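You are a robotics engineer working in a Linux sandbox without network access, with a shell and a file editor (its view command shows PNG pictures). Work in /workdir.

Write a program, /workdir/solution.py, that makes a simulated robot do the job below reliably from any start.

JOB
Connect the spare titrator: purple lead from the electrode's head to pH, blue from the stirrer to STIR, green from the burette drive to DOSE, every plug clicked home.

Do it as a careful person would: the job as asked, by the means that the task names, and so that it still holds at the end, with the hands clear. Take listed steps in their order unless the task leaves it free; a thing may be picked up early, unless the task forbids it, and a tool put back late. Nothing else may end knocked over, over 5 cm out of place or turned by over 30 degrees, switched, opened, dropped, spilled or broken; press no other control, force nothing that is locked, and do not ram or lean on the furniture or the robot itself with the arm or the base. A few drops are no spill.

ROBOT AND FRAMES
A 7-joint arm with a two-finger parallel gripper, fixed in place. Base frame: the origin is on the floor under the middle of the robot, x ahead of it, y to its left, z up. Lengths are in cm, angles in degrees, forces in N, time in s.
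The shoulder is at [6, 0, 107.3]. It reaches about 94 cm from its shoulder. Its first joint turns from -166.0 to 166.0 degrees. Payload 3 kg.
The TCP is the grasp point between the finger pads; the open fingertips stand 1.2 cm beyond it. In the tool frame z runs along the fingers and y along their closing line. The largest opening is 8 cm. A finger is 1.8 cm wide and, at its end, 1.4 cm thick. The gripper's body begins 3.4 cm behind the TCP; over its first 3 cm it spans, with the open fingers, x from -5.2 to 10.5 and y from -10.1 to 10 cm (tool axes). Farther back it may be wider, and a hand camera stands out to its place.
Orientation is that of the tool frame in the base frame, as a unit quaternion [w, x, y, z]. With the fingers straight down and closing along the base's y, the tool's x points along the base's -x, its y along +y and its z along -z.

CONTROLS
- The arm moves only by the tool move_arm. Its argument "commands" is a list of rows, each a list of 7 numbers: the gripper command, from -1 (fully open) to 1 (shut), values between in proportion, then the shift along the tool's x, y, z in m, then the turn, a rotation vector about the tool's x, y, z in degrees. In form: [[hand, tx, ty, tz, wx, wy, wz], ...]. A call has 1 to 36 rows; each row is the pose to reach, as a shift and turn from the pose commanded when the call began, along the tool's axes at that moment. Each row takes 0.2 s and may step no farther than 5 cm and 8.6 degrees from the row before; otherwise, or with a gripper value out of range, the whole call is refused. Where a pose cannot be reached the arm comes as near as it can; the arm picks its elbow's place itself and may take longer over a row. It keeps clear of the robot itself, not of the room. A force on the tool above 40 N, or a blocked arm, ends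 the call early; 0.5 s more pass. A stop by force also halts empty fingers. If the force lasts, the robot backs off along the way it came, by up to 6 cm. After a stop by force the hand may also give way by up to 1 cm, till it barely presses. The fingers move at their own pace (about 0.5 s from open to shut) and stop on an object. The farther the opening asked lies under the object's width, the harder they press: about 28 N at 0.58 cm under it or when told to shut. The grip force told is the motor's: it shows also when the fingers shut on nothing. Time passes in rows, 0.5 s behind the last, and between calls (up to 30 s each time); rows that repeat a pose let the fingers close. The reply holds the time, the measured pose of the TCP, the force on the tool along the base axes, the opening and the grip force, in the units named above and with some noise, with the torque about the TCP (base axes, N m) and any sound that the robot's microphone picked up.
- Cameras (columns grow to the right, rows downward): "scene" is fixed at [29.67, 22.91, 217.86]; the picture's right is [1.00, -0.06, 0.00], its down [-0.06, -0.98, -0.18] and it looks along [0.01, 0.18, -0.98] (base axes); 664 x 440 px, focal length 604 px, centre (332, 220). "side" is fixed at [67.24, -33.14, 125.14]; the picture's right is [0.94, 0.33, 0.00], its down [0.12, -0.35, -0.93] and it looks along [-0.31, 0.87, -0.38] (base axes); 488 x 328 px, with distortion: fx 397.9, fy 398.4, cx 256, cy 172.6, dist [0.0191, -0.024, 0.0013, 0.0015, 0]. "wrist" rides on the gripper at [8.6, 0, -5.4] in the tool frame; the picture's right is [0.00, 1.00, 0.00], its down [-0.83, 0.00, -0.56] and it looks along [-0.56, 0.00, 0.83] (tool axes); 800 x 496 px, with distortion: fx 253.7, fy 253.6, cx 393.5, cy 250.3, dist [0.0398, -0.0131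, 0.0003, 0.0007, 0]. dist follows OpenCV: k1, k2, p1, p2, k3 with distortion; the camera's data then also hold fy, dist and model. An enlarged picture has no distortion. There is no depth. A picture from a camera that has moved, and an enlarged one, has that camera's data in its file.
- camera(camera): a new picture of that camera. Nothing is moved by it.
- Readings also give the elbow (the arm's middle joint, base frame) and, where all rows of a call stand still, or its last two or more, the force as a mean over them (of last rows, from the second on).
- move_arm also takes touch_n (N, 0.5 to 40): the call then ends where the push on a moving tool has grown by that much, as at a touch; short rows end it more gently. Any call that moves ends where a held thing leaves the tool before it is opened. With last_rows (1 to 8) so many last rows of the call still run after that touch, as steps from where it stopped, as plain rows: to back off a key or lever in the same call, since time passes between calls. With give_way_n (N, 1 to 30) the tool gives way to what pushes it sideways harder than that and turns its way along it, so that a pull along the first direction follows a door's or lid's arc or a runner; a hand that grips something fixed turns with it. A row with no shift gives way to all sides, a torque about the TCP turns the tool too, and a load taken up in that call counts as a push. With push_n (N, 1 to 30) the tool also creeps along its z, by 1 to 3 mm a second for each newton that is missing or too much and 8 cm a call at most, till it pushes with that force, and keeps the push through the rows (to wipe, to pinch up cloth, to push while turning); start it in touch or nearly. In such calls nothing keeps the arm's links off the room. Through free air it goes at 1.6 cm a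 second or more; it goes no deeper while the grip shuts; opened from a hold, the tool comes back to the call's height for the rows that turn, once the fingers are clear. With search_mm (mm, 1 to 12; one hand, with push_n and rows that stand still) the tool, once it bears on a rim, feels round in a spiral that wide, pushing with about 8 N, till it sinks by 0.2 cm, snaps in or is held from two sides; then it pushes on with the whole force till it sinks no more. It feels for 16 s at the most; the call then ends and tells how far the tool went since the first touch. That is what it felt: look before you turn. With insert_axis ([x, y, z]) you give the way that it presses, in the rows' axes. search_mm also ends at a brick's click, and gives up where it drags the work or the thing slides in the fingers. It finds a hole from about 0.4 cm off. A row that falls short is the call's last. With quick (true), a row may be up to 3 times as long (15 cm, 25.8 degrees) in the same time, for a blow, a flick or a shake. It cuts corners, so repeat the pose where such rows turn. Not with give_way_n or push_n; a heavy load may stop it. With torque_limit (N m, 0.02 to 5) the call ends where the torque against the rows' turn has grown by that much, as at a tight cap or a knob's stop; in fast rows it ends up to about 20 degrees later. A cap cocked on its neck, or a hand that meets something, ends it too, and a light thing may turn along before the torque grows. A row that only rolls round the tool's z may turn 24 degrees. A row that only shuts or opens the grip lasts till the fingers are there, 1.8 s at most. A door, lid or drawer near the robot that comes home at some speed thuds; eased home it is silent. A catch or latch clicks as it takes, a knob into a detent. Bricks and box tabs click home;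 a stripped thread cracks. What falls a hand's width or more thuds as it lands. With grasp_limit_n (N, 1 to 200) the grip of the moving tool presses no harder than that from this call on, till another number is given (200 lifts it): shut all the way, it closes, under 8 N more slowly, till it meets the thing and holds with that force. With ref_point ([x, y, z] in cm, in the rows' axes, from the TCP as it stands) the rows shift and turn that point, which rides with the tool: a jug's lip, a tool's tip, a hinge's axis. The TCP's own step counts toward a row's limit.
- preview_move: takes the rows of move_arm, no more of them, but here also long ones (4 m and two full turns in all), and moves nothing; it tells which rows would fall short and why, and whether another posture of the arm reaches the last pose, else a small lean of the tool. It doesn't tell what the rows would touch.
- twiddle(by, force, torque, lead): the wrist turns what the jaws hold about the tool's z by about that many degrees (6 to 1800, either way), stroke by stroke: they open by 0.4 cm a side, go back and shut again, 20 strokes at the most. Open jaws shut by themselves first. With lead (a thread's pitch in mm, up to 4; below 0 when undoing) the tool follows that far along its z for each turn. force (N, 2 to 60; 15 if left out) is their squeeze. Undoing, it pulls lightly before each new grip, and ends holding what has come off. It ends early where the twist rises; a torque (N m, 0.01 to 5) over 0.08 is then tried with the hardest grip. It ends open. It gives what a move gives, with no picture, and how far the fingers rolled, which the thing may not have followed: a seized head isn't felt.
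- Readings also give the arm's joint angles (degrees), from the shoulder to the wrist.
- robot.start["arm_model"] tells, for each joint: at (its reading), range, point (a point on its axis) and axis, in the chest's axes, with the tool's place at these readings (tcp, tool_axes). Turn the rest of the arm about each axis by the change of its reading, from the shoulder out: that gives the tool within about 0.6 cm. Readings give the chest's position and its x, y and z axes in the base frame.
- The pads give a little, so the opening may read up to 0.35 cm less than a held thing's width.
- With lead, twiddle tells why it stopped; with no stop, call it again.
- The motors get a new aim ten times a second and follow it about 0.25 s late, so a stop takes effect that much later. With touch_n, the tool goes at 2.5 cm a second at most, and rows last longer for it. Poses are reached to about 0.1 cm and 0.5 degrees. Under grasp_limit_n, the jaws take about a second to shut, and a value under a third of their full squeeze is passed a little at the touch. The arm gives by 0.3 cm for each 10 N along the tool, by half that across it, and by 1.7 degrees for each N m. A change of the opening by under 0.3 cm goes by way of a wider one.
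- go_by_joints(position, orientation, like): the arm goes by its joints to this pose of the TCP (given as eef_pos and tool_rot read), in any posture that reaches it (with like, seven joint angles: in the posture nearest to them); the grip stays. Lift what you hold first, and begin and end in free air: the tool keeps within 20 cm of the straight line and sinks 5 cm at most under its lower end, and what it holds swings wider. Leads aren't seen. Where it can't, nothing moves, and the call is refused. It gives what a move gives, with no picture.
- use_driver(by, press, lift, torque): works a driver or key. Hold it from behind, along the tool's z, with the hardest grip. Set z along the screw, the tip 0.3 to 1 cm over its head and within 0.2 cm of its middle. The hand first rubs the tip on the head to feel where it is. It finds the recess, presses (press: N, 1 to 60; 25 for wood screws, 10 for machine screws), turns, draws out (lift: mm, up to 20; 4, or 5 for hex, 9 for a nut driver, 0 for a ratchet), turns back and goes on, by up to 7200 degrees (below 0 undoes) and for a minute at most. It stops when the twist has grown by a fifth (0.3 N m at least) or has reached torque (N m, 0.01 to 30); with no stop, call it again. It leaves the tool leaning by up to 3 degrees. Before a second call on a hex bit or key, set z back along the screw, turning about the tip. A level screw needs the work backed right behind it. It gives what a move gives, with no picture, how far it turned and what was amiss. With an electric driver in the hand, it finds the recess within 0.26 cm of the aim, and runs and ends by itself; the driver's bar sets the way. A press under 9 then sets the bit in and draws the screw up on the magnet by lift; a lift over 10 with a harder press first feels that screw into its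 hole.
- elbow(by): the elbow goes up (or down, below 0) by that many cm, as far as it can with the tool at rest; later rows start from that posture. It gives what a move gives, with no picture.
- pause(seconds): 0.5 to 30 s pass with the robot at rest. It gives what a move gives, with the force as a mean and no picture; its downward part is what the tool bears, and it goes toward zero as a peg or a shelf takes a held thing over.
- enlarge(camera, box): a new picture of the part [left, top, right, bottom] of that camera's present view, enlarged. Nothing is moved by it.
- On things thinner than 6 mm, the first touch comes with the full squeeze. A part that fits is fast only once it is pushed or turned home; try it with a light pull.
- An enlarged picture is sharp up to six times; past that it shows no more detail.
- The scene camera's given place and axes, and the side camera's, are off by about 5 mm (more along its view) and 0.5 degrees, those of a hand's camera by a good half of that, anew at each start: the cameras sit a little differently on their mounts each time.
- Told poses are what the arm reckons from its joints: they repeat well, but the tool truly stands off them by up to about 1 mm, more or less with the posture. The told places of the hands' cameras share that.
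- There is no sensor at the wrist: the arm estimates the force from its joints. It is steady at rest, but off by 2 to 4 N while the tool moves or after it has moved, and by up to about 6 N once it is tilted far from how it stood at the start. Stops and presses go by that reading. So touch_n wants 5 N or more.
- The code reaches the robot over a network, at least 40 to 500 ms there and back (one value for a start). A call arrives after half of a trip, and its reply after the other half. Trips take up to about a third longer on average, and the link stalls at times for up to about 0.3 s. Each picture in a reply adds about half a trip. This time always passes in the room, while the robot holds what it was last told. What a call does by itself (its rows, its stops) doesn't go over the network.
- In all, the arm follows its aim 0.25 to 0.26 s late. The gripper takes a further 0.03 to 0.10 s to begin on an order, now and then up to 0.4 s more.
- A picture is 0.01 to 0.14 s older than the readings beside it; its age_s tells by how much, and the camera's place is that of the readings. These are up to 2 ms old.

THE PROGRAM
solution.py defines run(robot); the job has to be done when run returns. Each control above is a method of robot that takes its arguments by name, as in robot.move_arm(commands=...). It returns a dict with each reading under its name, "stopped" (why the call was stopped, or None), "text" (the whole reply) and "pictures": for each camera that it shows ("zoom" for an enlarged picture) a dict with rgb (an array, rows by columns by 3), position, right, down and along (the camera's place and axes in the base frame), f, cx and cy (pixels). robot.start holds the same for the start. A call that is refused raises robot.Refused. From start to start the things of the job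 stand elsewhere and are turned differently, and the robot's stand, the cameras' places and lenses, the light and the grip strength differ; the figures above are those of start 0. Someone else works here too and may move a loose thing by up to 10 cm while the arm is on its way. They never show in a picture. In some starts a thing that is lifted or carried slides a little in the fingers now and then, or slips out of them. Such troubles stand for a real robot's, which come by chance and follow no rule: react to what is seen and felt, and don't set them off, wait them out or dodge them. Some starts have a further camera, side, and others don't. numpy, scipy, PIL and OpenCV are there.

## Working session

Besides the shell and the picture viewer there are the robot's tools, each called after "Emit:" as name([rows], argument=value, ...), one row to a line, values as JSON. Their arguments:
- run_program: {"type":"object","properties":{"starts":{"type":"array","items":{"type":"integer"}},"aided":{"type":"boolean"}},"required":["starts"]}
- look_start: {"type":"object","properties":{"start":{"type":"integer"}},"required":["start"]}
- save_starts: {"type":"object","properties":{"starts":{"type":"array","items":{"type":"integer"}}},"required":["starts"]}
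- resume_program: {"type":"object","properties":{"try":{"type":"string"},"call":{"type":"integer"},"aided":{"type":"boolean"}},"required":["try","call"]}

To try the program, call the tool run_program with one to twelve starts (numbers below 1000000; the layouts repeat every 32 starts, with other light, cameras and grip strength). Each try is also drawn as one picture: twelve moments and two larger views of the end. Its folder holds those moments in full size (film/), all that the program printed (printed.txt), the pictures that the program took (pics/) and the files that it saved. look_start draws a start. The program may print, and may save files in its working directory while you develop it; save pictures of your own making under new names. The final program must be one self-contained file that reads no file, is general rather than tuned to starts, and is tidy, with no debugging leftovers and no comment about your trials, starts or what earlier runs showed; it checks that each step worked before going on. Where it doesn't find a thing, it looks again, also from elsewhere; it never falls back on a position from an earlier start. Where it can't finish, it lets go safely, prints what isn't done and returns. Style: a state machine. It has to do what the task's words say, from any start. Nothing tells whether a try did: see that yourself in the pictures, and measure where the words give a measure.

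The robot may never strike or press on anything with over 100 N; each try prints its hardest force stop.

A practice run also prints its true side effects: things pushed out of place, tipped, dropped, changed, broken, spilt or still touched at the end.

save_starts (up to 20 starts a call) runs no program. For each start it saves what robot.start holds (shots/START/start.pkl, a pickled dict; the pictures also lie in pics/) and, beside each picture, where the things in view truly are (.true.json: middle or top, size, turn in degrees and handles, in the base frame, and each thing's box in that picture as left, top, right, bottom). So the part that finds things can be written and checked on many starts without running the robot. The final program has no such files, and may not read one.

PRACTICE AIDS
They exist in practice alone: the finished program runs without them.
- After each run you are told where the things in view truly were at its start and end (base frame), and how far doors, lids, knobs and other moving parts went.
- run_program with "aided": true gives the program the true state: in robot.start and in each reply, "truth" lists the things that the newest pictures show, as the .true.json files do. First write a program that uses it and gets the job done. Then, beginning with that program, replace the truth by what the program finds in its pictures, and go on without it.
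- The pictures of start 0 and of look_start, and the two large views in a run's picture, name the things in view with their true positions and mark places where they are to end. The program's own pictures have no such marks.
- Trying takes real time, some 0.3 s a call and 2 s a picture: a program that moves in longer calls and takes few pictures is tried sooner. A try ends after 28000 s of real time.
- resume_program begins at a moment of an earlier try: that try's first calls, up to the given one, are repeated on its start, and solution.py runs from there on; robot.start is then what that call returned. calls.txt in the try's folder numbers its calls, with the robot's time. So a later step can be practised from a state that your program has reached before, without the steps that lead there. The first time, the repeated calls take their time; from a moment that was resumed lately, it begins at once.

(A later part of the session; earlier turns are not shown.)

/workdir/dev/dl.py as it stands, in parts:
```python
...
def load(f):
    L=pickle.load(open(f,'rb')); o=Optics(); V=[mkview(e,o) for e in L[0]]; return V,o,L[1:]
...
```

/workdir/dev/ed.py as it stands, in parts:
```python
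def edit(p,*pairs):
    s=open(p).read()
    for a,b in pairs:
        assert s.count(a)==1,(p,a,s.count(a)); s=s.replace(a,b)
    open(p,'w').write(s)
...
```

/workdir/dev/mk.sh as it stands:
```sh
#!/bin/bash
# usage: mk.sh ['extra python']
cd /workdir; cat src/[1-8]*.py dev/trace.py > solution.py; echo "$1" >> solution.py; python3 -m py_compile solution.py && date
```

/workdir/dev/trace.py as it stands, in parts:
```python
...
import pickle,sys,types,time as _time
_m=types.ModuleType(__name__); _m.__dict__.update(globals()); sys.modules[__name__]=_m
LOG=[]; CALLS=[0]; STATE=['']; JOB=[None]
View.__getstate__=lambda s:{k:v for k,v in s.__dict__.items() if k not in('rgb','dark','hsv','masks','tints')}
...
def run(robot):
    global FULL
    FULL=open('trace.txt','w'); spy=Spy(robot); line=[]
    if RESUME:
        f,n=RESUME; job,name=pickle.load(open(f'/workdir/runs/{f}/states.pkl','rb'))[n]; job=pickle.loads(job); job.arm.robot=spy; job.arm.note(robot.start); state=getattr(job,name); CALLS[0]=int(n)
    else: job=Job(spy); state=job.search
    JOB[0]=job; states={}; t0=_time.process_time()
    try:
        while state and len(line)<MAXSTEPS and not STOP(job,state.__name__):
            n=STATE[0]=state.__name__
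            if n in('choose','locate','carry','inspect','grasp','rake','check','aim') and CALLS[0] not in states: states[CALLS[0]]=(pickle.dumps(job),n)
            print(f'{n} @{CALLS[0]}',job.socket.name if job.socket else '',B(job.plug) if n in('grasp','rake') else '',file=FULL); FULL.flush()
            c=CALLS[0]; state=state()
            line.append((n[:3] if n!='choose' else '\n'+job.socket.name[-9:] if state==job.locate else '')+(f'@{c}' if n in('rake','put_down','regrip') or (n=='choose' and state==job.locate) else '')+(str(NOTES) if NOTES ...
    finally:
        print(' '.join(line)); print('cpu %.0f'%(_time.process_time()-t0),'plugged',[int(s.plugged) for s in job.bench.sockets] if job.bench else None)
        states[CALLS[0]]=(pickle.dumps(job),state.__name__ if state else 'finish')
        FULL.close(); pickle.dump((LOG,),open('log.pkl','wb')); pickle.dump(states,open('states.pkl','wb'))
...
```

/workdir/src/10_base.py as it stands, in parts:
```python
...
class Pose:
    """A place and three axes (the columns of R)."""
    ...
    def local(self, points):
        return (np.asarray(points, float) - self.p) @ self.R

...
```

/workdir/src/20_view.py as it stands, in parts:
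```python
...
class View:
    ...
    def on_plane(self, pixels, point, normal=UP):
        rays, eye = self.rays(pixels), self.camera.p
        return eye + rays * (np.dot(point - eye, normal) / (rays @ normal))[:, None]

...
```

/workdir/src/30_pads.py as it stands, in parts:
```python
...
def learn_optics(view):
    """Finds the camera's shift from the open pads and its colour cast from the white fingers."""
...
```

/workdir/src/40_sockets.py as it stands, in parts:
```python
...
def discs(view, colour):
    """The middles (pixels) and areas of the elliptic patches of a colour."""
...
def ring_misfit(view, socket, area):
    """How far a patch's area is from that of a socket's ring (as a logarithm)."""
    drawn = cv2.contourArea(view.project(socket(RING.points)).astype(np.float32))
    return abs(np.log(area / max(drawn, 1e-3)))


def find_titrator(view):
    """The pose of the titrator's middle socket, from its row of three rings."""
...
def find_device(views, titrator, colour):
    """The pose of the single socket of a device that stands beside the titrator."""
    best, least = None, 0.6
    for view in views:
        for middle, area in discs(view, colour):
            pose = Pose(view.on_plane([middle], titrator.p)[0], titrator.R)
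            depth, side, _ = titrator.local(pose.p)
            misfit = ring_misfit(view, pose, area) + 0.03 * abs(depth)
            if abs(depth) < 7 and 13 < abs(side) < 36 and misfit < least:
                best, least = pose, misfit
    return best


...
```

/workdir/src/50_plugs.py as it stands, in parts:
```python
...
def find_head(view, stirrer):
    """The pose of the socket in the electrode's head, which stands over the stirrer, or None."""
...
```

```bash
cd /workdir && cat src/50_plugs.py src/60_bench.py
```

```text
# ---------------------------------------------------------------- plugs
# A plug's pose has its origin in the middle of the body's front face and x pointing along the pin.

BODY_LENGTH, SLEEVE_LENGTH, CABLE_RADIUS = 3.0, 1.0, 0.2


def polygon(radius, corners, phase=0.0):
    angle = np.radians(phase) + np.arange(corners) * 2 * np.pi / corners
    return radius * np.column_stack([np.cos(angle), np.sin(angle)])


def section_at(x, section):
    return np.column_stack([np.full(len(section), x), section])


class Shape:
    """The build of one kind of plug; its body's edges are rounded by bevel."""

    def __init__(self, width, height, pin, section, bevel):
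        self.width, self.height, self.pin, self.section, self.bevel = width, height, pin, section, bevel
        inset = section * (1 - 2 * bevel / np.array([width, height]))
        self.corners = np.vstack([section_at(x, s) for depth, s in
                                  ((0, inset), (0.3 * bevel, 0.3 * inset + 0.7 * section), (bevel, section))
                                  for x in (-depth, depth - BODY_LENGTH)])


def rounded_box(width, height, radius):
    arc = polygon(radius, 16, 11.25)
    return arc + np.sign(arc) * [width / 2 - radius, height / 2 - radius]


OCTAGON = polygon(0.7, 8, 22.5)
SHAPES = {"purple": Shape(1.293, 1.293, 1.0, OCTAGON, 0.04),
          "blue": Shape(1.293, 1.293, 1.4, OCTAGON, 0.04),
          "green": Shape(1.7, 1.3, 0.9, rounded_box(1.7, 1.3, 0.15), 0.15)}
BODY_MIDDLE, BODY_REAR = np.array([-BODY_LENGTH / 2, 0, 0]), np.array([-BODY_LENGTH, 0, 0])
PLUG_ENDS = np.array([[1.0, 0, 0], [-BODY_LENGTH - SLEEVE_LENGTH, 0, 0]])
SLEEVE = np.vstack([section_at(-BODY_LENGTH, polygon(0.42, 10)),
                    section_at(-BODY_LENGTH - SLEEVE_LENGTH, polygon(0.28, 10))])


def hull(pixels):
    """The indices of the pixels' convex hull, in order."""
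    return cv2.convexHull(pixels.astype(np.float32), returnPoints=False).ravel()


def depth_inside(pixels, shape):
    """How deep each pixel lies in the convex hull of a shape's pixels (below 0 outside)."""
    contour = shape[hull(shape)].astype(np.float32)
    return np.array([cv2.pointPolygonTest(contour, (float(u), float(v)), True) for u, v in pixels])


def silhouette(view, pose, corners, count):
    """The outline of a convex body as a view sees it."""
    pixels = view.project(pose(corners))
    order = hull(pixels)
    order = np.append(order, order[0])
    length = np.concatenate([[0], np.cumsum(np.linalg.norm(np.diff(pixels[order], axis=0), axis=1) + 1e-9)])
    at = (np.arange(count) + 0.5) / count * length[-1]
    i = np.searchsorted(length, at) - 1
    start, tangents = corners[order[i]], corners[order[i + 1]] - corners[order[i]]
    share = (at - length[i]) / (length[i + 1] - length[i])
    return Outline(start + share[:, None] * tangents, tangents, corners.mean(axis=0))


def match_body(view, colour, pose, reach):
    """Matches a plug's silhouette, leaving out what its own sleeve hides. The reach is in cm."""
    outline = silhouette(view, pose, SHAPES[colour].corners, 56)
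    if pose.local(view.camera.p)[0] < -BODY_LENGTH:
        hidden = depth_inside(view.project(pose(outline.points)), view.project(pose(SLEEVE))) > -1
        outline = outline.only(~hidden)
    return Match(view, view.tints[colour], outline, pose, max(1.5, reach * view.scale(pose.p)), 4)


def fit_plug(views, colour, guess, pivot, spread, reaches):
    """Fits a plug within a spread of a guess: shifts, and turns about a pivot.

    Returns its pose and for each view the share of its outline that was seen there.
    """
    placed = lambda x: (guess * Pose(pivot)).nudged(x) * Pose(-pivot)
    x = np.zeros(6)
    for reach in reaches:
        matches = [match_body(view, colour, placed(x), reach) for view in views]
        blurs = [max(0.5, 0.25 * reach * view.scale(guess.p)) for view in views]
        x = solve(lambda x: np.concatenate([m.misses(placed(x)) / b for m, b in zip(matches, blurs)]),
                  x, lambda x: x / np.array(spread))
    pose = placed(x)
    return pose, [m.agreement(pose, max(1.0, 0.06 * m.view.scale(pose.p))) for m in matches]


def fit_lying_plug(views, colour, guess):
    """Fits a plug on the bench. One view can't tell its height and dip, which then stay as guessed."""
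    spread = (2, 2, 0.02, 3, 0.5, 40) if len(views) == 1 else (2, 2, 0.2, 3, 3, 40)
    pose, seen = fit_plug(views, colour, guess, BODY_MIDDLE, spread, (0.6, 0.4, 0.25, 0.15, 0.1))
    return pose, min(seen)


def fit_seated_plug(view, colour, mouth):
    """The pose of a plug that sticks in a socket, or None where none is seen."""
    fits = [fit_plug([view], colour, mouth * Pose([-gap, 0, 0]), np.zeros(3), (1, 0.04, 0.04, 12, 2, 3),
                     (0.4, 0.25, 0.15, 0.1)) for gap in (0.0, 0.5, 1.0)]
    pose, (seen,) = max(fits, key=lambda fit: fit[1])
    return pose if seen > 0.5 else None


def fit_held_plug(view, colour, guess):
    """The pose of the plug between the fingers, seen from behind, or None where it isn't seen."""
    tint, rear = view.tints[colour], guess * Pose(BODY_REAR)
    placed = lambda x: rear.nudged(x) * Pose(-BODY_REAR)
    marks = (Outline.of_circle(0.41, 24, -BODY_LENGTH).inside_out()
             + Outline.of_circle(CABLE_RADIUS, 16, -BODY_LENGTH - SLEEVE_LENGTH))
    outline = lambda pose: silhouette(view, pose, SHAPES[colour].corners, 64) + marks

    slides = np.array(list(itertools.product(np.arange(-0.9, 0.91, 0.3), [0], np.arange(-0.9, 0.91, 0.04))))
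    step, best = 0.035 * view.scale(rear.p), -np.inf
    for pitch in range(-16, 17, 2):
        pose = placed(np.array([0, 0, 0, 0, pitch, 0.0]))
        edges = outline(pose)
        _, normals = edges.drawn(view, pose)
        pixels = view.project(pose(edges.points)[None] + (slides @ rear.R.T)[:, None])
        drop = sample(tint, pixels - step * normals) - sample(tint, pixels + step * normals)
        contrast = np.clip(drop, -12, 12).mean(axis=1) - 0.02 * abs(pitch)
        if contrast.max() > best:
            best, x = contrast.max(), np.array([*slides[np.argmax(contrast)], 0, pitch, 0])

    spread = np.array([0.4, 0.1, 0.5, 2.0, 8.0, 0.3])
    for reach in (0.08, 0.05, 0.03):
        pixels = reach * view.scale(rear.p)
        match = Match(view, tint, outline(placed(x)), placed(x), pixels, 2)
        x = solve(lambda x: match.misses(placed(x)) / (0.3 * pixels), x, lambda x: x / spread)
    return placed(x) if match.agreement(placed(x), 0.025 * view.scale(rear.p)) > 0.45 else None


def tail_evidence(view, colour, pose):
    """How much what lies behind a plug's body looks like a dark sleeve and a cable (0 to 2)."""
    behind = lambda steps, sides: pose([[-BODY_LENGTH - s, y, 0.15] for s in steps for y in sides])
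    beside = view.project(pose([[x, y, -0.7] for x in (-4, -2, 0) for y in (-1.8, 1.8)]))
    around = np.percentile(-sample(view.dark, beside), 60)
    sleeve = view.project(behind((0.4, 0.6, 0.8), (-0.1, 0.1)))
    dark = (-sample(view.dark, sleeve) < 0.62 * around) & (sample(view.tints[colour], sleeve) < 0.12 * around)
    cable = view.project(behind((1.4, 1.8, 2.2), np.arange(-0.6, 0.61, 0.15)))
    coloured = sample(view.masks[colour], cable).reshape(3, -1).max(axis=1)
    return dark.mean() + coloured.mean()


def turned_round(pose):
    return pose * Pose(BODY_REAR, level_axes(180))


# ---------------------------------------------------------------- the electrode

HEAD_RADIUS, HEAD_LENGTH = 0.85, 2.33
HEAD = np.vstack([section_at(x, polygon(HEAD_RADIUS, 24)) for x in (0, HEAD_LENGTH)])


def find_head(view, stirrer):
    """The pose of the socket in the electrode's head, which stands over the stirrer, or None."""
    count, _, stats, middles = cv2.connectedComponentsWithStats(view.masks["purple"].astype(np.uint8))
    for label in range(1, count):
        middle = view.on_plane([middles[label]], stirrer([5.5, 0, 0]), stirrer.R[:, 0])[0]
        _, side, height = stirrer.local(middle)
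        head = Pose(middle + HEAD_LENGTH / 2 * UP, level_axes(stirrer.heading + 180, 90))
        drawn = view.project(head(HEAD)).astype(np.float32)
        share = stats[label, cv2.CC_STAT_AREA] / max(cv2.contourArea(drawn[hull(drawn)]), 1)
        if abs(side) < 4 and 6 < height < 20 and 0.55 < share < 1.6:
            return head
    return None


def fit_head(views, head):
    """Fits the electrode's head to views from different sides; None where they don't agree."""
    x = np.zeros(3)
    for reach in (1.0, 0.6, 0.3, 0.15, 0.1):
        pose = head * Pose(x)
        matches = [Match(view, view.tints["purple"], silhouette(view, pose, HEAD, 64), pose,
                         reach * view.scale(head.p), 3) for view in views]
        x = solve(lambda x: np.concatenate([m.misses(head * Pose(x)) / (0.25 * reach * m.view.scale(head.p))
                                            for m in matches]), x, lambda x: x / 3)
    head = head * Pose(x)
    return head if all(m.agreement(head, 0.08 * m.view.scale(head.p)) > 0.55 for m in matches) else None


def refit_socket(view, socket):
    """A socket's pose, shifted to where an enlarged view shows its rim."""
    placed = lambda x: socket.pose * Pose(x)
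    rim = silhouette(view, socket.pose, HEAD, 64) if socket.upright else RING
    x, scale = np.zeros(3), view.scale(socket.pose.p)
    for reach in (0.35, 0.15, 0.08):
        match = Match(view, view.tints[socket.colour], rim, placed(x), reach * scale, 2)
        x = solve(lambda x: match.misses(placed(x)) / (0.3 * reach * scale), x, lambda x: x / [0.07, 0.15, 0.15])
    return placed(x) if match.agreement(placed(x), max(1.5, 0.04 * scale)) > 0.4 else socket.pose


# ---------------------------------------------------------------- the bench
# The bench frame has its origin under the titrator's middle socket, x pointing into the devices and y to the left.

# Blocks that make up each device: from x, to x, half width, height.
DEVICE_BLOCKS = {"titrator": [(0, 14.5, 9.0, 15.5)],
                 "stirrer": [(0, 13, 5.5, 9.3), (4.2, 13.5, 1.3, 19.3), (10.5, 13.5, 1.0, 23.5)],
                 "drive": [(0, 14, 5.1, 10.3), (1.0, 6.2, 2.5, 21.5), (5.5, 14, 5.1, 22.5)]}
CLUTTER_HEIGHT = 10.0


class Socket:
    """A socket, and how far the hand must lean back to bring a plug home in it."""

    def __init__(self, name, colour, pose, lean):
        self.name, self.colour, self.pose, self.lean = name, colour, pose, lean
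        self.upright = pose.R[2, 0] < -0.5
        self.plugged, self.tries = False, 0


class Chart:
    """A top view of the bench; rows run toward the devices, columns to the left."""
    CELL = 0.15
    CORNER, EXTENT = np.array([-30.0, -54.0]), np.array([45.0, 108.0])

    def __init__(self, frame):
        self.frame, self.shape = frame, tuple(np.round(self.EXTENT / self.CELL).astype(int))
        self.places = np.indices(self.shape).transpose(1, 2, 0) * self.CELL + self.CORNER
        self.x, self.y = self.places[..., 0], self.places[..., 1]

    def pixels(self, view, height):
        return view.project(self.frame(np.dstack([self.places, np.full(self.shape, height)])))

    def coloured(self, view, colour, height):
        pixels = self.pixels(view, height)
        return (sample(view.masks[colour], pixels) > 0.5) & view.shows(pixels)

    def cells(self, points):
        """The rows and columns under base frame points, kept within the chart."""
        cells = np.round((self.frame.local(points)[..., :2] - self.CORNER) / self.CELL).astype(int)
        return tuple(np.moveaxis(np.clip(cells, 0, np.array(self.shape) - 1), -1, 0))

    def block(self, pose, back, front, half_width):
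        """The cells under a rectangle that lies along a pose's x."""
        rows, columns = self.cells(pose([[back, -half_width, 0], [front, -half_width, 0],
                                         [front, half_width, 0], [back, half_width, 0]]))
        return cv2.fillConvexPoly(np.zeros(self.shape, np.uint8), np.column_stack([columns, rows]), 1) > 0

    def disc(self, radius):
        size = 2 * int(round(radius / self.CELL)) + 1
        return cv2.getStructuringElement(cv2.MORPH_ELLIPSE, (size, size))

    def grown(self, cells, radius):
        return cv2.dilate(cells.astype(np.float32), self.disc(radius)).astype(cells.dtype)

    def thick(self, cells, radius):
        """Those parts of a mask that a disc of this radius fits into."""
        return cv2.morphologyEx(cells.astype(np.uint8), cv2.MORPH_OPEN, self.disc(radius)) > 0


class Bench:
    """The devices with their sockets, and what else stands and lies before them."""

    def __init__(self, faces, head, views):
        titrator = faces["titrator"]
        self.frame = titrator.shifted(-SOCKET_HEIGHT * UP)
        self.chart = chart = Chart(self.frame)
        on_titrator = lambda colour: titrator * Pose([0, FACES["titrator"][colour], 0])
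        self.sockets = [Socket("pH", "purple", on_titrator("purple"), 29.5),
                        Socket("the electrode's head", "purple", head, 25.0),
                        Socket("the stirrer", "blue", faces["stirrer"], 26.0),
                        Socket("STIR", "blue", on_titrator("blue"), 29.5),
                        Socket("the burette drive", "green", faces["drive"], 26.0),
                        Socket("DOSE", "green", on_titrator("green"), 29.5)]
        self.devices = np.max([chart.block(faces[name], *block[:3]) * np.float32(block[3])
                               for name, blocks in DEVICE_BLOCKS.items() for block in blocks], axis=0)
        bare, shown = zip(*(self.bare(view) for view in views))
        self.ever_bare, shown = np.any(bare, axis=0), np.any(shown, axis=0)
        rows = np.flatnonzero(self.ever_bare.sum(axis=1) > 0.5 * shown.sum(axis=1))
        columns = np.flatnonzero(self.ever_bare.sum(axis=0) > 0.25 * shown.sum(axis=0))
        self.top = np.zeros(chart.shape, bool)
        self.top[rows[0] + 2:, columns[0] + 2:columns[-1] - 1] = True
        self.depth = -chart.x[rows[0], 0]
        self.clutter = np.zeros(chart.shape, bool)
        for view in views:
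            self.note_clutter(view)

    def side(self, pose):
        return self.frame.local(pose.p)[1]

    def heading(self, pose):
        """The heading of a plug, or of a hand with its camera behind, counted the way the wrist can turn."""
        x, y, _ = pose.R[:, 1] @ self.frame.R
        return wrap(np.degrees(np.arctan2(-x, y)) - 35) + 35

    def bare(self, view):
        """The cells that show the bare bench, and all that the view shows."""
        chart = self.chart
        pixels = chart.pixels(view, 0.0)
        shown, shade = view.shows(pixels), np.log(sample(view.rgb, pixels) + 8)
        light = shade.mean(axis=2)
        hue = shade - light[..., None]
        strip = shown & (np.abs(chart.x + 9) < 7) & (np.abs(chart.y) < 28)
        alike = np.linalg.norm(hue - np.median(hue[strip], axis=0), axis=2) < 0.09
        return shown & alike & (np.abs(light - np.median(light[strip]) + 0.1) < 0.5), shown

    def note_clutter(self, view):
        """Notes what stands on the bench besides the leads, where the devices don't hide it."""
        chart = self.chart
        bare, shown = self.bare(view)
        self.ever_bare |= bare
        leads = chart.grown(np.any([chart.coloured(view, colour, 0.0) for colour in HUES], axis=0), 0.45)
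        other = self.top & ~bare & ~leads & ((chart.x < -0.8) | ~self.ever_bare) & (self.devices == 0)
        self.clutter = np.where(shown, chart.thick(other & shown, 0.9), self.clutter)

    def heights(self, plugs=()):
        """How high things stand over each cell, with these loose plugs."""
        chart = self.chart
        layers = [self.devices, self.clutter * np.float32(CLUTTER_HEIGHT)]
        layers += [chart.block(socket.pose, -4, 0, 0.9) * np.float32(SOCKET_HEIGHT + 0.8)
                   for socket in self.sockets if socket.plugged and not socket.upright]
        layers += [chart.block(plug, -3.7, 0.9, 0.7) * np.float32(1.3) for plug in plugs]
        return np.max(layers, axis=0)

    def clears(self, heights, points):
        return bool(np.all(points[:, 2] - self.frame.p[2] > heights[self.chart.cells(points)]))

    def plug_patches(self, view, colour):
        """Poses, up to their sense, for the patches of a colour that are as thick as a plug."""
        chart, height = self.chart, SHAPES[colour].height / 2
        cells = chart.thick(chart.coloured(view, colour, height) & (self.devices == 0), 0.45)
        count, labels, stats, _ = cv2.connectedComponentsWithStats(cells.astype(np.uint8))
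        seats = view.project([socket.pose(BODY_MIDDLE) for socket in self.sockets if socket.colour == colour])
        for label in range(1, count):
            if 1.3 < stats[label, cv2.CC_STAT_AREA] * chart.CELL ** 2 < 13:
                places = chart.places[labels == label]
                axis = np.linalg.eigh(np.cov(places.T))[1][:, 1]
                middle = self.frame * Pose([*places.mean(axis=0), height], level_axes(np.degrees(np.arctan2(*axis[::-1]))))
                if np.linalg.norm(seats - view.project(middle.p), axis=1).min() > 1.5 * view.scale(middle.p):
                    yield middle * Pose(-BODY_MIDDLE)

    def find_plugs(self, view, colour):
        """The poses of the plugs of a colour that lie on the bench, the surest first."""
        found = []
        for guess in self.plug_patches(view, colour):
            pose, seen = fit_lying_plug([view], colour, guess)
            evidence, pose = max(((tail_evidence(view, colour, p), p) for p in (pose, turned_round(pose))),
                                 key=lambda sense: sense[0])
            if seen > 0.3 and evidence > 1.1 and self.chart.grown(self.top, 2.5)[self.chart.cells(pose.p)]:
                found.append((seen + evidence, pose))
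        return [pose for _, pose in sorted(found, key=lambda plug: -plug[0])][:2]

    def find_cable(self, view, colour, plug):
        """Bench x and y of a loose plug and of the first stretch of its cable."""
        chart = self.chart
        near = np.linalg.norm(chart.places - self.frame.local(plug.p)[:2], axis=2) < 24
        own = chart.coloured(view, colour, 0.25) & near & (self.devices == 0)
        own &= ~chart.block(plug, -4, 1, 1.3)
        own |= chart.block(plug, -BODY_LENGTH, 0, SHAPES[colour].width / 2) | chart.block(plug, -4.2, -3, 0.35)
        _, labels = cv2.connectedComponents(chart.grown(own, 1.5).astype(np.uint8))
        return chart.places[own & (labels == labels[chart.cells(plug(BODY_MIDDLE))])]
```

```bash
cd /workdir && cat src/65_hand.py dev/dl.py dev/show.py dev/ed.py
```

```text
# ---------------------------------------------------------------- planning for the hand

GRASP_BACK = 2.6      # from a plug's front face to the TCP
GRASP_GAP = 0.44      # from the bench to the fingertips in a grasp, so that they pass over cables
RAKE_GAP, RAKE_LEAN = 0.12, 27.0
FINGER_THICKNESS = 1.4


def prism(profile, half_width):
    """Points on a part of the hand that has this profile in the tool's x and z."""
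    corners = np.array(profile, float)
    rim = np.vstack([np.linspace(a, b, int(np.linalg.norm(b - a)) + 1, endpoint=False)
                     for a, b in zip(corners, np.roll(corners, -1, axis=0))])
    return np.array([[x, y, z] for y in np.linspace(-half_width, half_width, int(2.5 * half_width) + 2) for x, z in rim])


HAND_FRONT = prism([(-5.2, -4.65), (-2.9, -4.65), (-2.9, -8.4), (-5.2, -8.4)], 1.4)
HAND = np.vstack([HAND_FRONT,
                  prism([(-1.7, -3.4), (1.7, -3.4), (3.0, -11), (-3.0, -11)], 10.1),
                  prism([(-4.6, -11), (4.6, -11), (4.6, -22), (-4.6, -22)], 9.0),
                  prism([(7.45, -6.2), (9.45, -4.85), (11.1, -7.0), (9.1, -8.5), (3.0, -10.0)], 1.3)])
FINGER_PROFILE = [(-0.86, 0.95), (-0.6, 1.2), (0.6, 1.2), (0.86, 0.95), (1.0, -3.4), (-1.0, -3.4)]


def hand_points(opening, closing=False):
    """Points on the hand; when it is closing, also on all that its fingers pass through."""
    if closing:
        return np.vstack([HAND, prism(FINGER_PROFILE, opening / 2 + FINGER_THICKNESS)])
    finger = prism(FINGER_PROFILE, FINGER_THICKNESS / 2)
    return np.vstack([HAND] + [finger + [0, side * (opening + FINGER_THICKNESS) / 2, 0] for side in (-1, 1)])


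def tip_drop(lean):
    """How far the fingertips reach below the TCP."""
    return max(z * np.cos(np.radians(lean)) + x * np.sin(np.radians(lean)) for x, z in FINGER_PROFILE) + 0.03


def hand_at(frame, out, side, height, lean, heading=0.0):
    """A pose of the hand before the devices."""
    return frame * Pose([-out, side, height], level_axes(heading) @ hand_axes(lean))


def grasp_of(plug, colour, lean):
    """The hand's pose for holding a plug by the rear of its body."""
    return plug * Pose([-GRASP_BACK, 0, GRASP_GAP + tip_drop(lean) - SHAPES[colour].height / 2], hand_axes(lean))


def plan_grasp(bench, heights, plug, socket):
    """A pose and an opening with which the hand can take a lying plug, or None."""
    dip = np.degrees(np.arcsin(-plug.R[2, 0]))
    for tilt, spare in itertools.product((dip, 0.0), (2.2, 1.0)):
        pose = grasp_of(Pose(plug.p, level_axes(plug.heading, tilt)), socket.colour, socket.lean)
        opening = SHAPES[socket.colour].width + spare
        if bench.heading(plug) > -140 and bench.clears(heights, pose(hand_points(opening, closing=True))):
            return pose, opening
    return None


def between(start, end, count):
    """Poses spread evenly along a straight move."""
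    spin = rotation_vector(start.R.T @ end.R)
    return [Pose(start.p + (end.p - start.p) * s, start.R @ rotation(spin * s)) for s in np.arange(1, count + 1) / count]


def rake_starts(bench, heights, plug, cable):
    """Poses from which the fingertips reach down behind a lead, as (how far along it, opening, pose)."""
    sense = 1.0 if bench.heading(plug) > 0 else -1.0
    body = bench.frame.local(plug([-1.2, 0, 0]))[1]
    for along, opening in itertools.product(np.arange(0, 20, 1.0), (6.0, 3.0, 0.0)):
        half = (opening + FINGER_THICKNESS) / 2
        side = body - sense * (along + half)
        touched = [cable[np.abs(cable[:, 1] - side - y) < 0.9, 0] for y in (-half, half)]
        if all(len(xs) for xs in touched):
            innermost = max(xs.max() for xs in touched)
            for spare in (1.0, 0.55):
                pose = hand_at(bench.frame, -innermost - spare, side, RAKE_GAP + tip_drop(RAKE_LEAN), RAKE_LEAN)
                if bench.clears(heights, pose(hand_points(opening))):
                    yield along, opening, pose
                    break


def plan_rake(bench, plug, socket, cable, others, earlier):
    """A stroke of the fingertips that draws a plug to where it can be taken: (opening, start, end), or None.

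    It keeps away from the other plugs, and from the starts of earlier strokes.
    """
    chart, frame, colour = bench.chart, bench.frame, socket.colour
    crowded, fixed = chart.grown(bench.heights(others), 0.15), chart.grown(bench.heights(), 0.3)
    roomy = np.maximum(chart.grown(bench.heights(), 0.9), chart.grown(bench.heights(others), 0.45))
    sense = 1.0 if bench.heading(plug) > 0 else -1.0
    body = frame.local(plug([-1.2, 0, 0]))

    goals = []
    for turn in (0, 15, 30, 45):
        for out in np.arange(1.5 - body[0], bench.depth - 5, 0.5):
            slide = 0.15 * (out + body[0]) + 0.02 * turn
            goal = frame * Pose([-out, body[1] - sense * slide, body[2]], level_axes(sense * (90 - turn))) * Pose([1.2, 0, 0])
            if plan_grasp(bench, roomy, goal, socket):
                goals.append((out, turn, 0.0))
                break
    goals.append((min(max(12.0, 4 - body[0]), bench.depth - 5), 0, 12.0))

    best, least = None, np.inf
    for (along, opening, start), (out, turn, doubt) in itertools.product(rake_starts(bench, crowded, plug, cable), goals):
        half = (opening + FINGER_THICKNESS) / 2
        if turn and (opening < 6 or along > 2):
            continue
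        out = min(out - 0.9 + 0.5 * along, bench.depth - 6)
        pivot = hand_at(frame, out, bench.side(start) + sense * half, frame.local(start.p)[2], RAKE_LEAN, -sense * turn)
        end = pivot * Pose([0, -sense * half, 0])
        stroke, points = between(start, end, 8), hand_points(opening)
        length = frame.local(start.p)[0] - frame.local(end.p)[0]
        cost = (doubt + 1.5 * along + 0.3 * length + 0.5 * (6 - opening) + 0.03 * abs(turn - 15)
                + 8 * sum(np.linalg.norm(start.p - pose.p) < 2 for pose in earlier))
        if length < 2 or cost >= least or not all(bench.clears(fixed, pose(points)) for pose in stroke):
            continue
        cost += 4 * any(not bench.clears(crowded, pose(points)) for pose in stroke)
        if cost < least:
            best, least = (opening, start, end), cost
    return best


def plan_route(bench, start, goal, points, floor):
    """Stations from one pose of the hand to another: the lowest clear way, at floor's height or more."""
    heights, frame = bench.chart.grown(bench.heights(), 1.0), bench.frame

    def moved(pose, out, height):
        x, y, z = frame.local(pose.p)
        return Pose(frame([min(x, -out), y, max(z, height)]), pose.R)

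    lean = lambda pose: np.degrees(np.arctan2(-pose.R[2, 0], -pose.R[2, 2]))
    halfway = frame.R @ level_axes((bench.heading(start) + bench.heading(goal)) / 2) @ hand_axes((lean(start) + lean(goal)) / 2)
    for height, out in itertools.product([floor] + [h for h in (16, 22, 28, 34) if h > floor], (-np.inf, 8, 13)):
        first, last = moved(start, out, height), moved(goal, out, height)
        middle = Pose((first.p + last.p) / 2, halfway)
        if all(bench.clears(heights + 0.5, pose(points)) for pose in between(first, middle, 10) + between(middle, last, 10)):
            break
    return [moved(start, -np.inf, height), first, middle, last, moved(goal, -np.inf, height), goal]


import glob,pickle,sys,types,json,time
exec(''.join(open(f).read() for f in sorted(glob.glob('/workdir/src/[1-8]*.py'))))
Chart.__setstate__=lambda s,d:s.__init__(d['frame'])
_m=types.ModuleType('<run_path>'); _m.__dict__.update(globals()); sys.modules['<run_path>']=_m
def mkview(e,o):
    v=View.__new__(View); v.tag,v.raw,p,R,v.focal,v.centre,v.dist,tp,tR,v.opening=e[:10]
    v.told=Pose(p,R); v.tool=Pose(tp,tR); v.optics=o; v.size=np.array(v.raw.shape[1::-1]); return v
def load(f):
    L=pickle.load(open(f,'rb')); o=Optics(); V=[mkview(e,o) for e in L[0]]; return V,o,L[1:]
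def loadrun(d,call=None):
    d=glob.glob(f'/workdir/runs/{d}*')[0]
    S=pickle.load(open(d+'/states.pkl','rb')); job=pickle.loads(S[call or max(S)][0])
    return job,[mkview(e,job.arm.optics) for e in pickle.load(open(d+'/log.pkl','rb'))[0]]
def dots(im,px,c=(0,0,255),k=1,r=1):
    for u in np.atleast_2d(px):
        if abs(u).max()<5000: cv2.circle(im,tuple(np.round(((u+.5)*k-.5)*8).astype(int).tolist()),r*8,c,-1,cv2.LINE_AA,3)
def bgr(v,k=1): return cv2.resize(np.ascontiguousarray(v.raw[:,:,::-1]),None,fx=k,fy=k,interpolation=cv2.INTER_CUBIC)
def sheet(ims,cols,f='view/a.png'):
    H=max(i.shape[0] for i in ims);W=max(i.shape[1] for i in ims)
    ims=[np.pad(i,((0,H-i.shape[0]),(0,W-i.shape[1]),(0,0))) for i in ims]
    while len(ims)%cols: ims.append(np.zeros_like(ims[0]))
    cv2.imwrite(f,np.vstack([np.hstack(ims[i:i+cols]) for i in range(0,len(ims),cols)]))
exec(open('dev/dl.py').read())
V,o,T=load(sys.argv[1]+'/log.pkl'); cols=int(sys.argv[2]); k=float(sys.argv[3]); ims=[]
print(' '.join(f'{i}:{v.tag}' for i,v in enumerate(V)))
for a in sys.argv[4:]:
    for i,v in enumerate(V):
        if a==v.tag or a==str(i) or (':' in a and int(a.split(':')[0])<=i<int(a.split(':')[1])):
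            im=cv2.resize(bgr(v)[::-1,::-1],None,fx=k,fy=k,interpolation=cv2.INTER_AREA if k<1 else cv2.INTER_CUBIC); cv2.putText(im,f'{i} {v.tag}',(4,16),0,0.55,(0,0,255),2); ims.append(im)
if ims: sheet(ims,cols)
def edit(p,*pairs):
    s=open(p).read()
    for a,b in pairs:
        assert s.count(a)==1,(p,a,s.count(a)); s=s.replace(a,b)
    open(p,'w').write(s)
def cut(p,a,b,new):
    s=open(p).read(); i=s.index(a); j=s.index(b,i) if b else len(s); open(p,'w').write(s[:i]+new+s[j:])
```

```bash
cd /workdir && dev/mk.sh 'MAXSTEPS=70'
```

```text
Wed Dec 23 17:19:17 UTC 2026
```

Emit:
run_program(starts=[8], aided=true)

```text
start 8: the program crashed; ended at 14 s after 15 calls; force stops 0; side effects: none; picture: runs/016_start8/film.png
truly, at the start (base frame, cm): green lead middle [32.1, 23.1, 74.3]; green plug middle [17.3, 39.9, 74.6], turned 41.0 degrees; green plug middle [46.6, 5.9, 74.6], turned -139.0 degrees; blue lead middle [32.8, 42.2, 74.3]; blue plug middle [17.8, 59.3, 74.7], turned 41.0 degrees; blue plug middle [47.4, 24.9, 74.7], turned -139.0 degrees; purple lead middle [34.5, 29.3, 74.3]; purple plug middle [18.1, 47.4, 74.7], turned 41.0 degrees; purple plug middle [50.5, 10.8, 74.7], turned -139.0 degrees; square titrant bottle middle [7.6, 62.1, 78.4], turned -45.0 degrees; vent filter middle [13.4, 68.8, 76.8], turned -45.0 degrees
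truly, at the end (base frame, cm): green lead middle [32.1, 23.1, 74.3]; green plug middle [17.3, 39.9, 74.6], turned 41.0 degrees; green plug middle [46.6, 5.9, 74.6], turned -139.0 degrees; blue lead middle [32.8, 42.2, 74.3]; blue plug middle [17.8, 59.3, 74.7], turned 41.0 degrees; blue plug middle [47.4, 24.9, 74.7], turned -139.0 degrees; purple lead middle [34.5, 29.3, 74.3]; purple plug middle [18.1, 47.4, 74.7], turned 41.0 degrees; purple plug middle [50.5, 10.8, 74.7], turned -139.0 degrees; square titrant bottle middle [7.6, 62.1, 78.4], turned -45.0 degrees
sea sur
cpu 3 plugged [0, 0, 0, 0, 0, 0]
Traceback (most recent call last):
  File "solution.py", line 1346, in run
    if n in('choose','locate','carry','inspect','grasp','rake','check','aim') and CALLS[0] not in states: states[CALLS[0]]=(pickle.dumps(job),n)
                                                                                                                            ~~~~~~~~~~~~^^^^^
_pickle.PicklingError: Can't pickle <class '<run_path>.Job'>: import of module '<run_path>' failed

During handling of the above exception, another exception occurred:

Traceback (most recent call last):
  File "solution.py", line 1352, in run
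    states[CALLS[0]]=(pickle.dumps(job),state.__name__ if state else 'finish')
                      ~~~~~~~~~~~~^^^^^
_pickle.PicklingError: Can't pickle <class '<run_path>.Job'>: import of module '<run_path>' failed
```

```bash
cd /workdir && python3 - <<'E'
exec(open('dev/ed.py').read())
edit('dev/trace.py',("_m=types.ModuleType(__name__); _m.__dict__.update(globals()); sys.modules[__name__]=_m\n",""),("    global FULL\n","    global FULL\n    _m=types.ModuleType(__name__); _m.__dict__.update(globals()); sys.modules[__name__]=_m\n"))
E
dev/mk.sh 'MAXSTEPS=70'
```

```text
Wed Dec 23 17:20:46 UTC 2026
```

Emit:
run_program(starts=[8], aided=true)

```text
start 8: the program ran to its end; ended at 17 s after 14 calls; force stops 0; side effects: none; picture: runs/017_start8/film.png
truly, at the start (base frame, cm): green lead middle [32.1, 23.1, 74.3]; green plug middle [17.3, 39.9, 74.6], turned 41.0 degrees; green plug middle [46.6, 5.9, 74.6], turned -139.0 degrees; blue lead middle [32.8, 42.2, 74.3]; blue plug middle [17.8, 59.3, 74.7], turned 41.0 degrees; blue plug middle [47.4, 24.9, 74.7], turned -139.0 degrees; purple lead middle [34.5, 29.3, 74.3]; purple plug middle [18.1, 47.4, 74.7], turned 41.0 degrees; purple plug middle [50.5, 10.8, 74.7], turned -139.0 degrees; square titrant bottle middle [7.6, 62.1, 78.4], turned -45.0 degrees; vent filter middle [13.4, 68.8, 76.8], turned -45.0 degrees
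truly, at the end (base frame, cm): green lead middle [32.1, 23.1, 74.3]; green plug middle [17.3, 39.9, 74.6], turned 41.0 degrees; green plug middle [46.6, 5.9, 74.6], turned -139.0 degrees; blue lead middle [32.8, 42.2, 74.3]; blue plug middle [17.8, 59.3, 74.7], turned 41.0 degrees; blue plug middle [47.4, 24.9, 74.7], turned -139.0 degrees; purple lead middle [34.5, 29.3, 74.3]; purple plug middle [18.1, 47.4, 74.7], turned 41.0 degrees; purple plug middle [50.5, 10.8, 74.7], turned -139.0 degrees; square titrant bottle middle [7.6, 62.1, 78.4], turned -45.0 degrees; vent filter middle [13.4, 68.8, 76.8], turned -45.0 degrees; head thumb nut middle [0.9, 56.8, 74.8], turned -45.0 degrees; valve lever middle [9.5, 71.2, 76.3], turned -45.0 degrees; head thumb nut middle [-3.3, 61.0, 74.8], turned -45.0 degrees; green hose union middle [7.1, 75.0, 77.0], turned -45.0 degrees; union holder middle [7.1, 75.0, 75.1], turned -45.0 degrees
Not done: the devices and their sockets weren't found, so no lead is connected.
sea sur fin
cpu 1 plugged None
```

```bash
cd /workdir && cat runs/017_start8/calls.txt | cut -c1-150; python3 dev/show.py runs/017_start8 3 0.6 0:9
```

```text
1 2.4 s move_arm
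2 2.6 s camera
3 4.8 s move_arm
4 5.0 s camera
5 7.3 s move_arm
6 7.5 s camera
7 9.9 s move_arm
8 10.0 s camera
9 12.2 s move_arm
10 12.3 s camera
11 14.4 s move_arm
12 14.6 s camera
13 17.0 s move_arm
14 17.1 s camera
0:search#2 1:survey#4 2:survey#6 3:survey#8 4:survey#10 5:survey#12 6:survey#14
```

View /workdir/view/a.png

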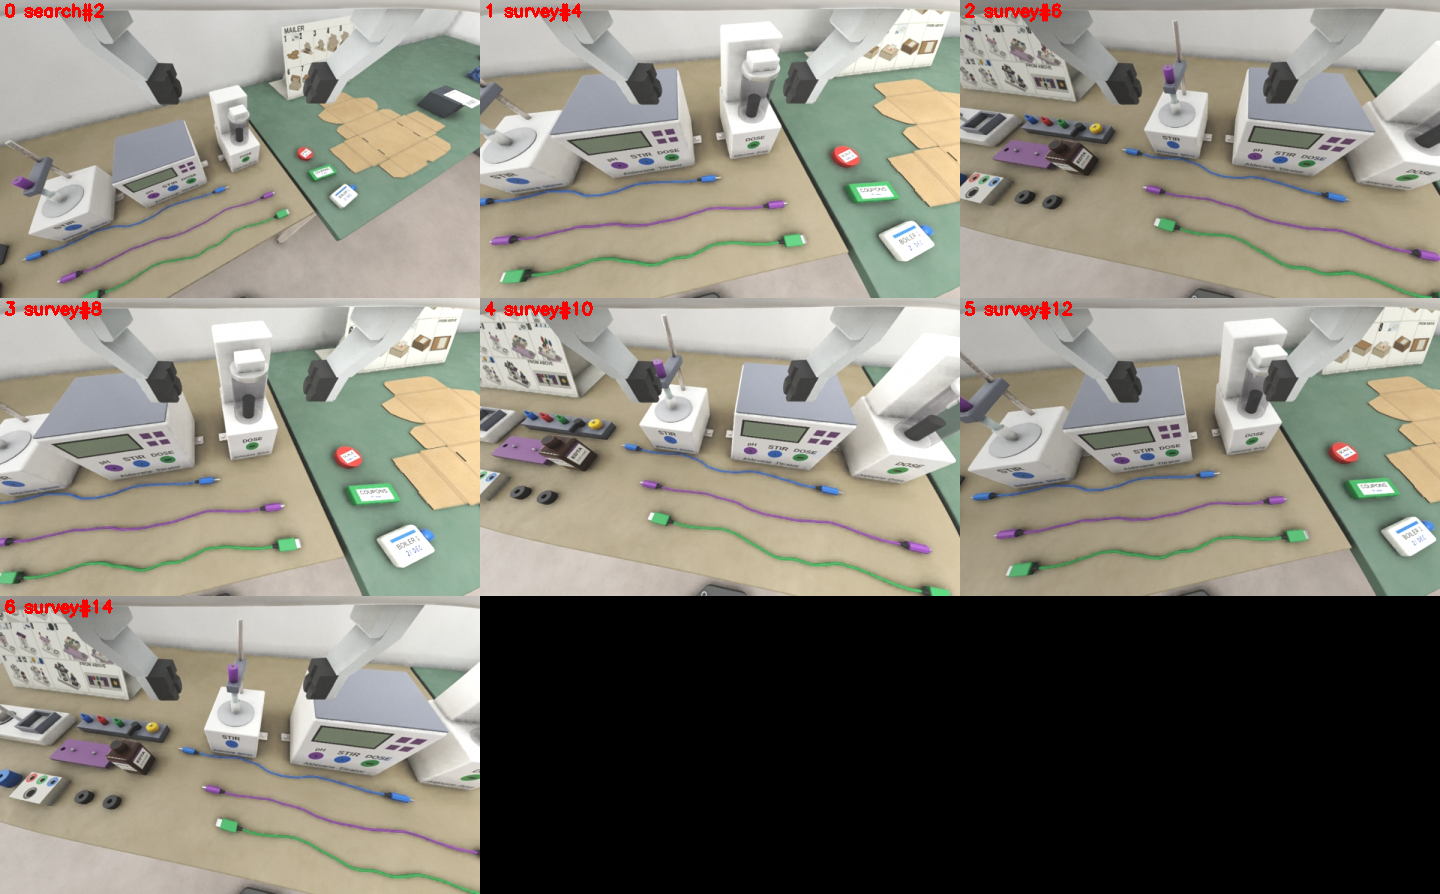

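```bash
cd /workdir && cat runs/016_start8/calls.txt | tr '\n' ';'; cat > /tmp/t.py <<'E'
exec(open('dev/dl.py').read())
V,o,_=load('runs/017_start8/log.pkl')
print(learn_optics(V[0]),o.seat,o.gain)
t=find_titrator(V[0]); print(t.p,t.heading)
for i in (1,3,5):
    vs=V[i:i+2]
    s=find_device(vs,t,'blue'); d=find_device(vs,t,'green')
    print(s and t.local(s.p), d and t.local(d.p), s and find_head(vs[-1],s))
    for v in vs:
        for c in ('blue','green'):
            for m,a in discs(v,c):
                p=Pose(v.on_plane([m],t.p)[0],t.R); print('  ',c,t.local(p.p).round(1),round(ring_misfit(v,p,a),2))
E
python3 /tmp/t.py
```

```text
1 2.4 s move_arm;2 2.6 s camera;3 4.7 s move_arm;4 4.8 s camera;5 7.0 s move_arm;6 7.2 s camera;7 7.5 s enlarge;8 9.4 s move_arm;9 9.6 s camera;10 9.8 s enlarge;11 13.1 s move_arm;12 13.3 s camera;13 13.6 s enlarge;14 13.8 s enlarge;15 14.1 s enlarge;True [-0.07773662  0.21738739  0.46945212 -0.06930962  0.20205241  0.75838872] [1.0078948 0.992228  1.       ]
[42.15073332 36.55635299 79.12834054] 44.974934786438816
[-3.35142264 30.5154769   0.        ] [ -0.29488082 -22.43092744   0.        ] None
   blue [-0.2  0.   0. ] 0.11
   blue [ -6.3 -11.8   0. ] 0.22
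   blue [-20.8 -44.    0. ] 1.15
   green [ -0.3 -22.4   0. ] 0.31
   green [-0.2 -5.   0. ] 0.29
   green [-14.  -39.7   0. ] 3.42
   green [-18.4 -23.    0. ] 3.9
   blue [ 1.5 58.1  0. ] 0.19
   blue [-0.3 22.6  0. ] 0.15
   blue [-3.4 30.5  0. ] 0.04
   blue [-0.4  0.1  0. ] 0.12
   blue [-6.5 -8.4  0. ] 0.28
   green [ 1.5 49.9  0. ] 0.11
   green [-0.5 -4.9  0. ] 0.25
   green [-15.5  19.1   0. ] 1.91
[-3.32900051 29.92954629  0.        ] [ -0.20682486 -22.45562967   0.        ] None
   blue [-0.1  0.1  0. ] 0.11
   blue [ -6.2 -12.5   0. ] 0.24
   blue [-20.8 -44.6   0. ] 1.19
   green [ -0.2 -22.5   0. ] 0.26
   green [-0.1 -5.   0. ] 0.26
   green [-14.  -40.4   0. ] 3.38
   green [-18.3 -23.7   0. ] 4.08
   blue [ 1.5 57.9  0. ] 0.25
   blue [-0.2 22.5  0. ] 0.15
   blue [-3.3 29.9  0. ] 0.03
   blue [-0.4  0.1  0. ] 0.11
   blue [-6.5 -9.   0. ] 0.28
   green [ 1.6 49.7  0. ] 0.07
   green [-0.4 -4.9  0. ] 0.26
   green [-15.5  18.5   0. ] 1.94
[-3.40228959 31.02069347  0.        ] [ -0.32371457 -22.40759003   0.        ] None
   blue [-0.2 -0.   0. ] 0.13
   blue [ -6.3 -11.3   0. ] 0.25
   green [ -0.3 -22.4   0. ] 0.31
   green [-0.2 -5.   0. ] 0.23
   green [-14.  -39.2   0. ] 3.45
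   green [-18.4 -22.5   0. ] 3.77
   blue [ 1.4 58.3  0. ] 0.11
   blue [-0.3 22.6  0. ] 0.13
   blue [-3.4 31.   0. ] 0.03
   blue [-0.5  0.1  0. ] 0.12
   blue [-14.5  61.6   0. ] 2.61
   blue [-6.5 -7.8  0. ] 0.31
   green [ 1.5 50.2  0. ] 0.21
   green [-0.5 -4.8  0. ] 0.28
   green [-15.6  19.7   0. ] 1.92
```

```bash
cd /workdir && python3 - <<'E'
exec(open('dev/ed.py').read())
edit('src/40_sockets.py',("0.03 * abs(depth)","0.15 * abs(depth)"),("best, least = None, 0.6","best, least = None, 0.9"))
E
dev/mk.sh 'MAXSTEPS=70'
```

```text
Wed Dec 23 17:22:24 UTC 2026
```

Emit:
run_program(starts=[8], aided=true)

```text
start 8: the program ran to its end; ended at 306 s after 197 calls; force stops 1, the hardest at 40 N; side effects: leads greena on the floor; leads greenb on the floor; picture: runs/018_start8/film.png
truly, at the start (base frame, cm): green lead middle [32.1, 23.1, 74.3]; green plug middle [17.3, 39.9, 74.6], turned 41.0 degrees; green plug middle [46.6, 5.9, 74.6], turned -139.0 degrees; blue lead middle [32.8, 42.2, 74.3]; blue plug middle [17.8, 59.3, 74.7], turned 41.0 degrees; blue plug middle [47.4, 24.9, 74.7], turned -139.0 degrees; purple lead middle [34.5, 29.3, 74.3]; purple plug middle [18.1, 47.4, 74.7], turned 41.0 degrees; purple plug middle [50.5, 10.8, 74.7], turned -139.0 degrees; square titrant bottle middle [7.6, 62.1, 78.4], turned -45.0 degrees; vent filter middle [13.4, 68.8, 76.8], turned -45.0 degrees
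truly, at the end (base frame, cm): green lead middle [38.1, -6.2, 0.5]; green plug middle [42.0, -27.8, 0.6], turned -3.0 degrees; green plug middle [29.4, 14.4, 0.6], turned -155.0 degrees; blue lead middle [25.4, 35.4, 76.6]; blue plug middle [25.1, 51.3, 79.0], turned -45.0 degrees; blue plug middle [41.0, 35.4, 79.0], turned -45.0 degrees; purple lead middle [29.7, 45.7, 86.4]; purple plug middle [29.9, 56.1, 94.5], turned 121.0 degrees; purple plug middle [37.3, 38.7, 79.0], turned -45.0 degrees; square titrant bottle middle [7.6, 62.1, 78.4], turned -45.0 degrees; head thumb nut middle [0.9, 56.8, 74.8], turned -45.0 degrees; vent filter middle [13.4, 68.8, 76.8], turned -45.0 degrees; valve lever middle [9.5, 71.2, 76.3], turned -45.0 degrees; head thumb nut middle [-3.3, 61.0, 74.8], turned -45.0 degrees; green hose union middle [7.1, 75.0, 77.0], turned -45.0 degrees; union holder middle [7.1, 75.0, 75.1], turned -45.0 degrees
truly, parts that move: mailer left inner wall turns from 90 (shut) to 0 (open) degrees: 0 at the start, 0 to 0 on the way, 0 at the end; mailer left wall top turns from 90 (shut) to 0 (open) degrees: 0 at the start, 0 to 0 on the way, 0 at the end; mailer left outer wall turns from 90 (shut) to 0 (open) degrees: 0 at the start, 0 to 0 on the way, 0 at the end; mailer left back ear turns from 90 (shut) to 0 (open) degrees: 0 at the start, 0 to 0 on the way, 0 at the end
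sea sur 
pH@15 loc gra car aim ins['#29 in row 13: the force on the tool changed by as much as was ask', 'snap'] rel  che 
de's head@33 loc rak@35 loc gra car aim put@50['thud, thud, thud'] loc gra car aim put@65['#67 in row 3: the force on the tool changed by as much as was aske'] loc gra car aim ins['snap'] rel  che 
e stirrer@93 loc rak@95 loc rak@101['#104 in row 5: the force on the tool passed its limit at 40 N (the '] loc gra car aim put@116 loc gra car aim put@131['#133 in row 3: the force on the tool changed by as much as was aske'] loc gra car aim ins['#149 in row 13: the force on the tool changed by as much as was ask', 'snap'] rel  che 
e stirrer@153 loc rak@155 loc gra car aim ins['#172 in row 4: the force on the tool changed by as much as was aske', 'snap'] rel  che 
tte drive@177 loc loc loc
cpu 14 plugged [1, 1, 1, 1, 0, 0]
```

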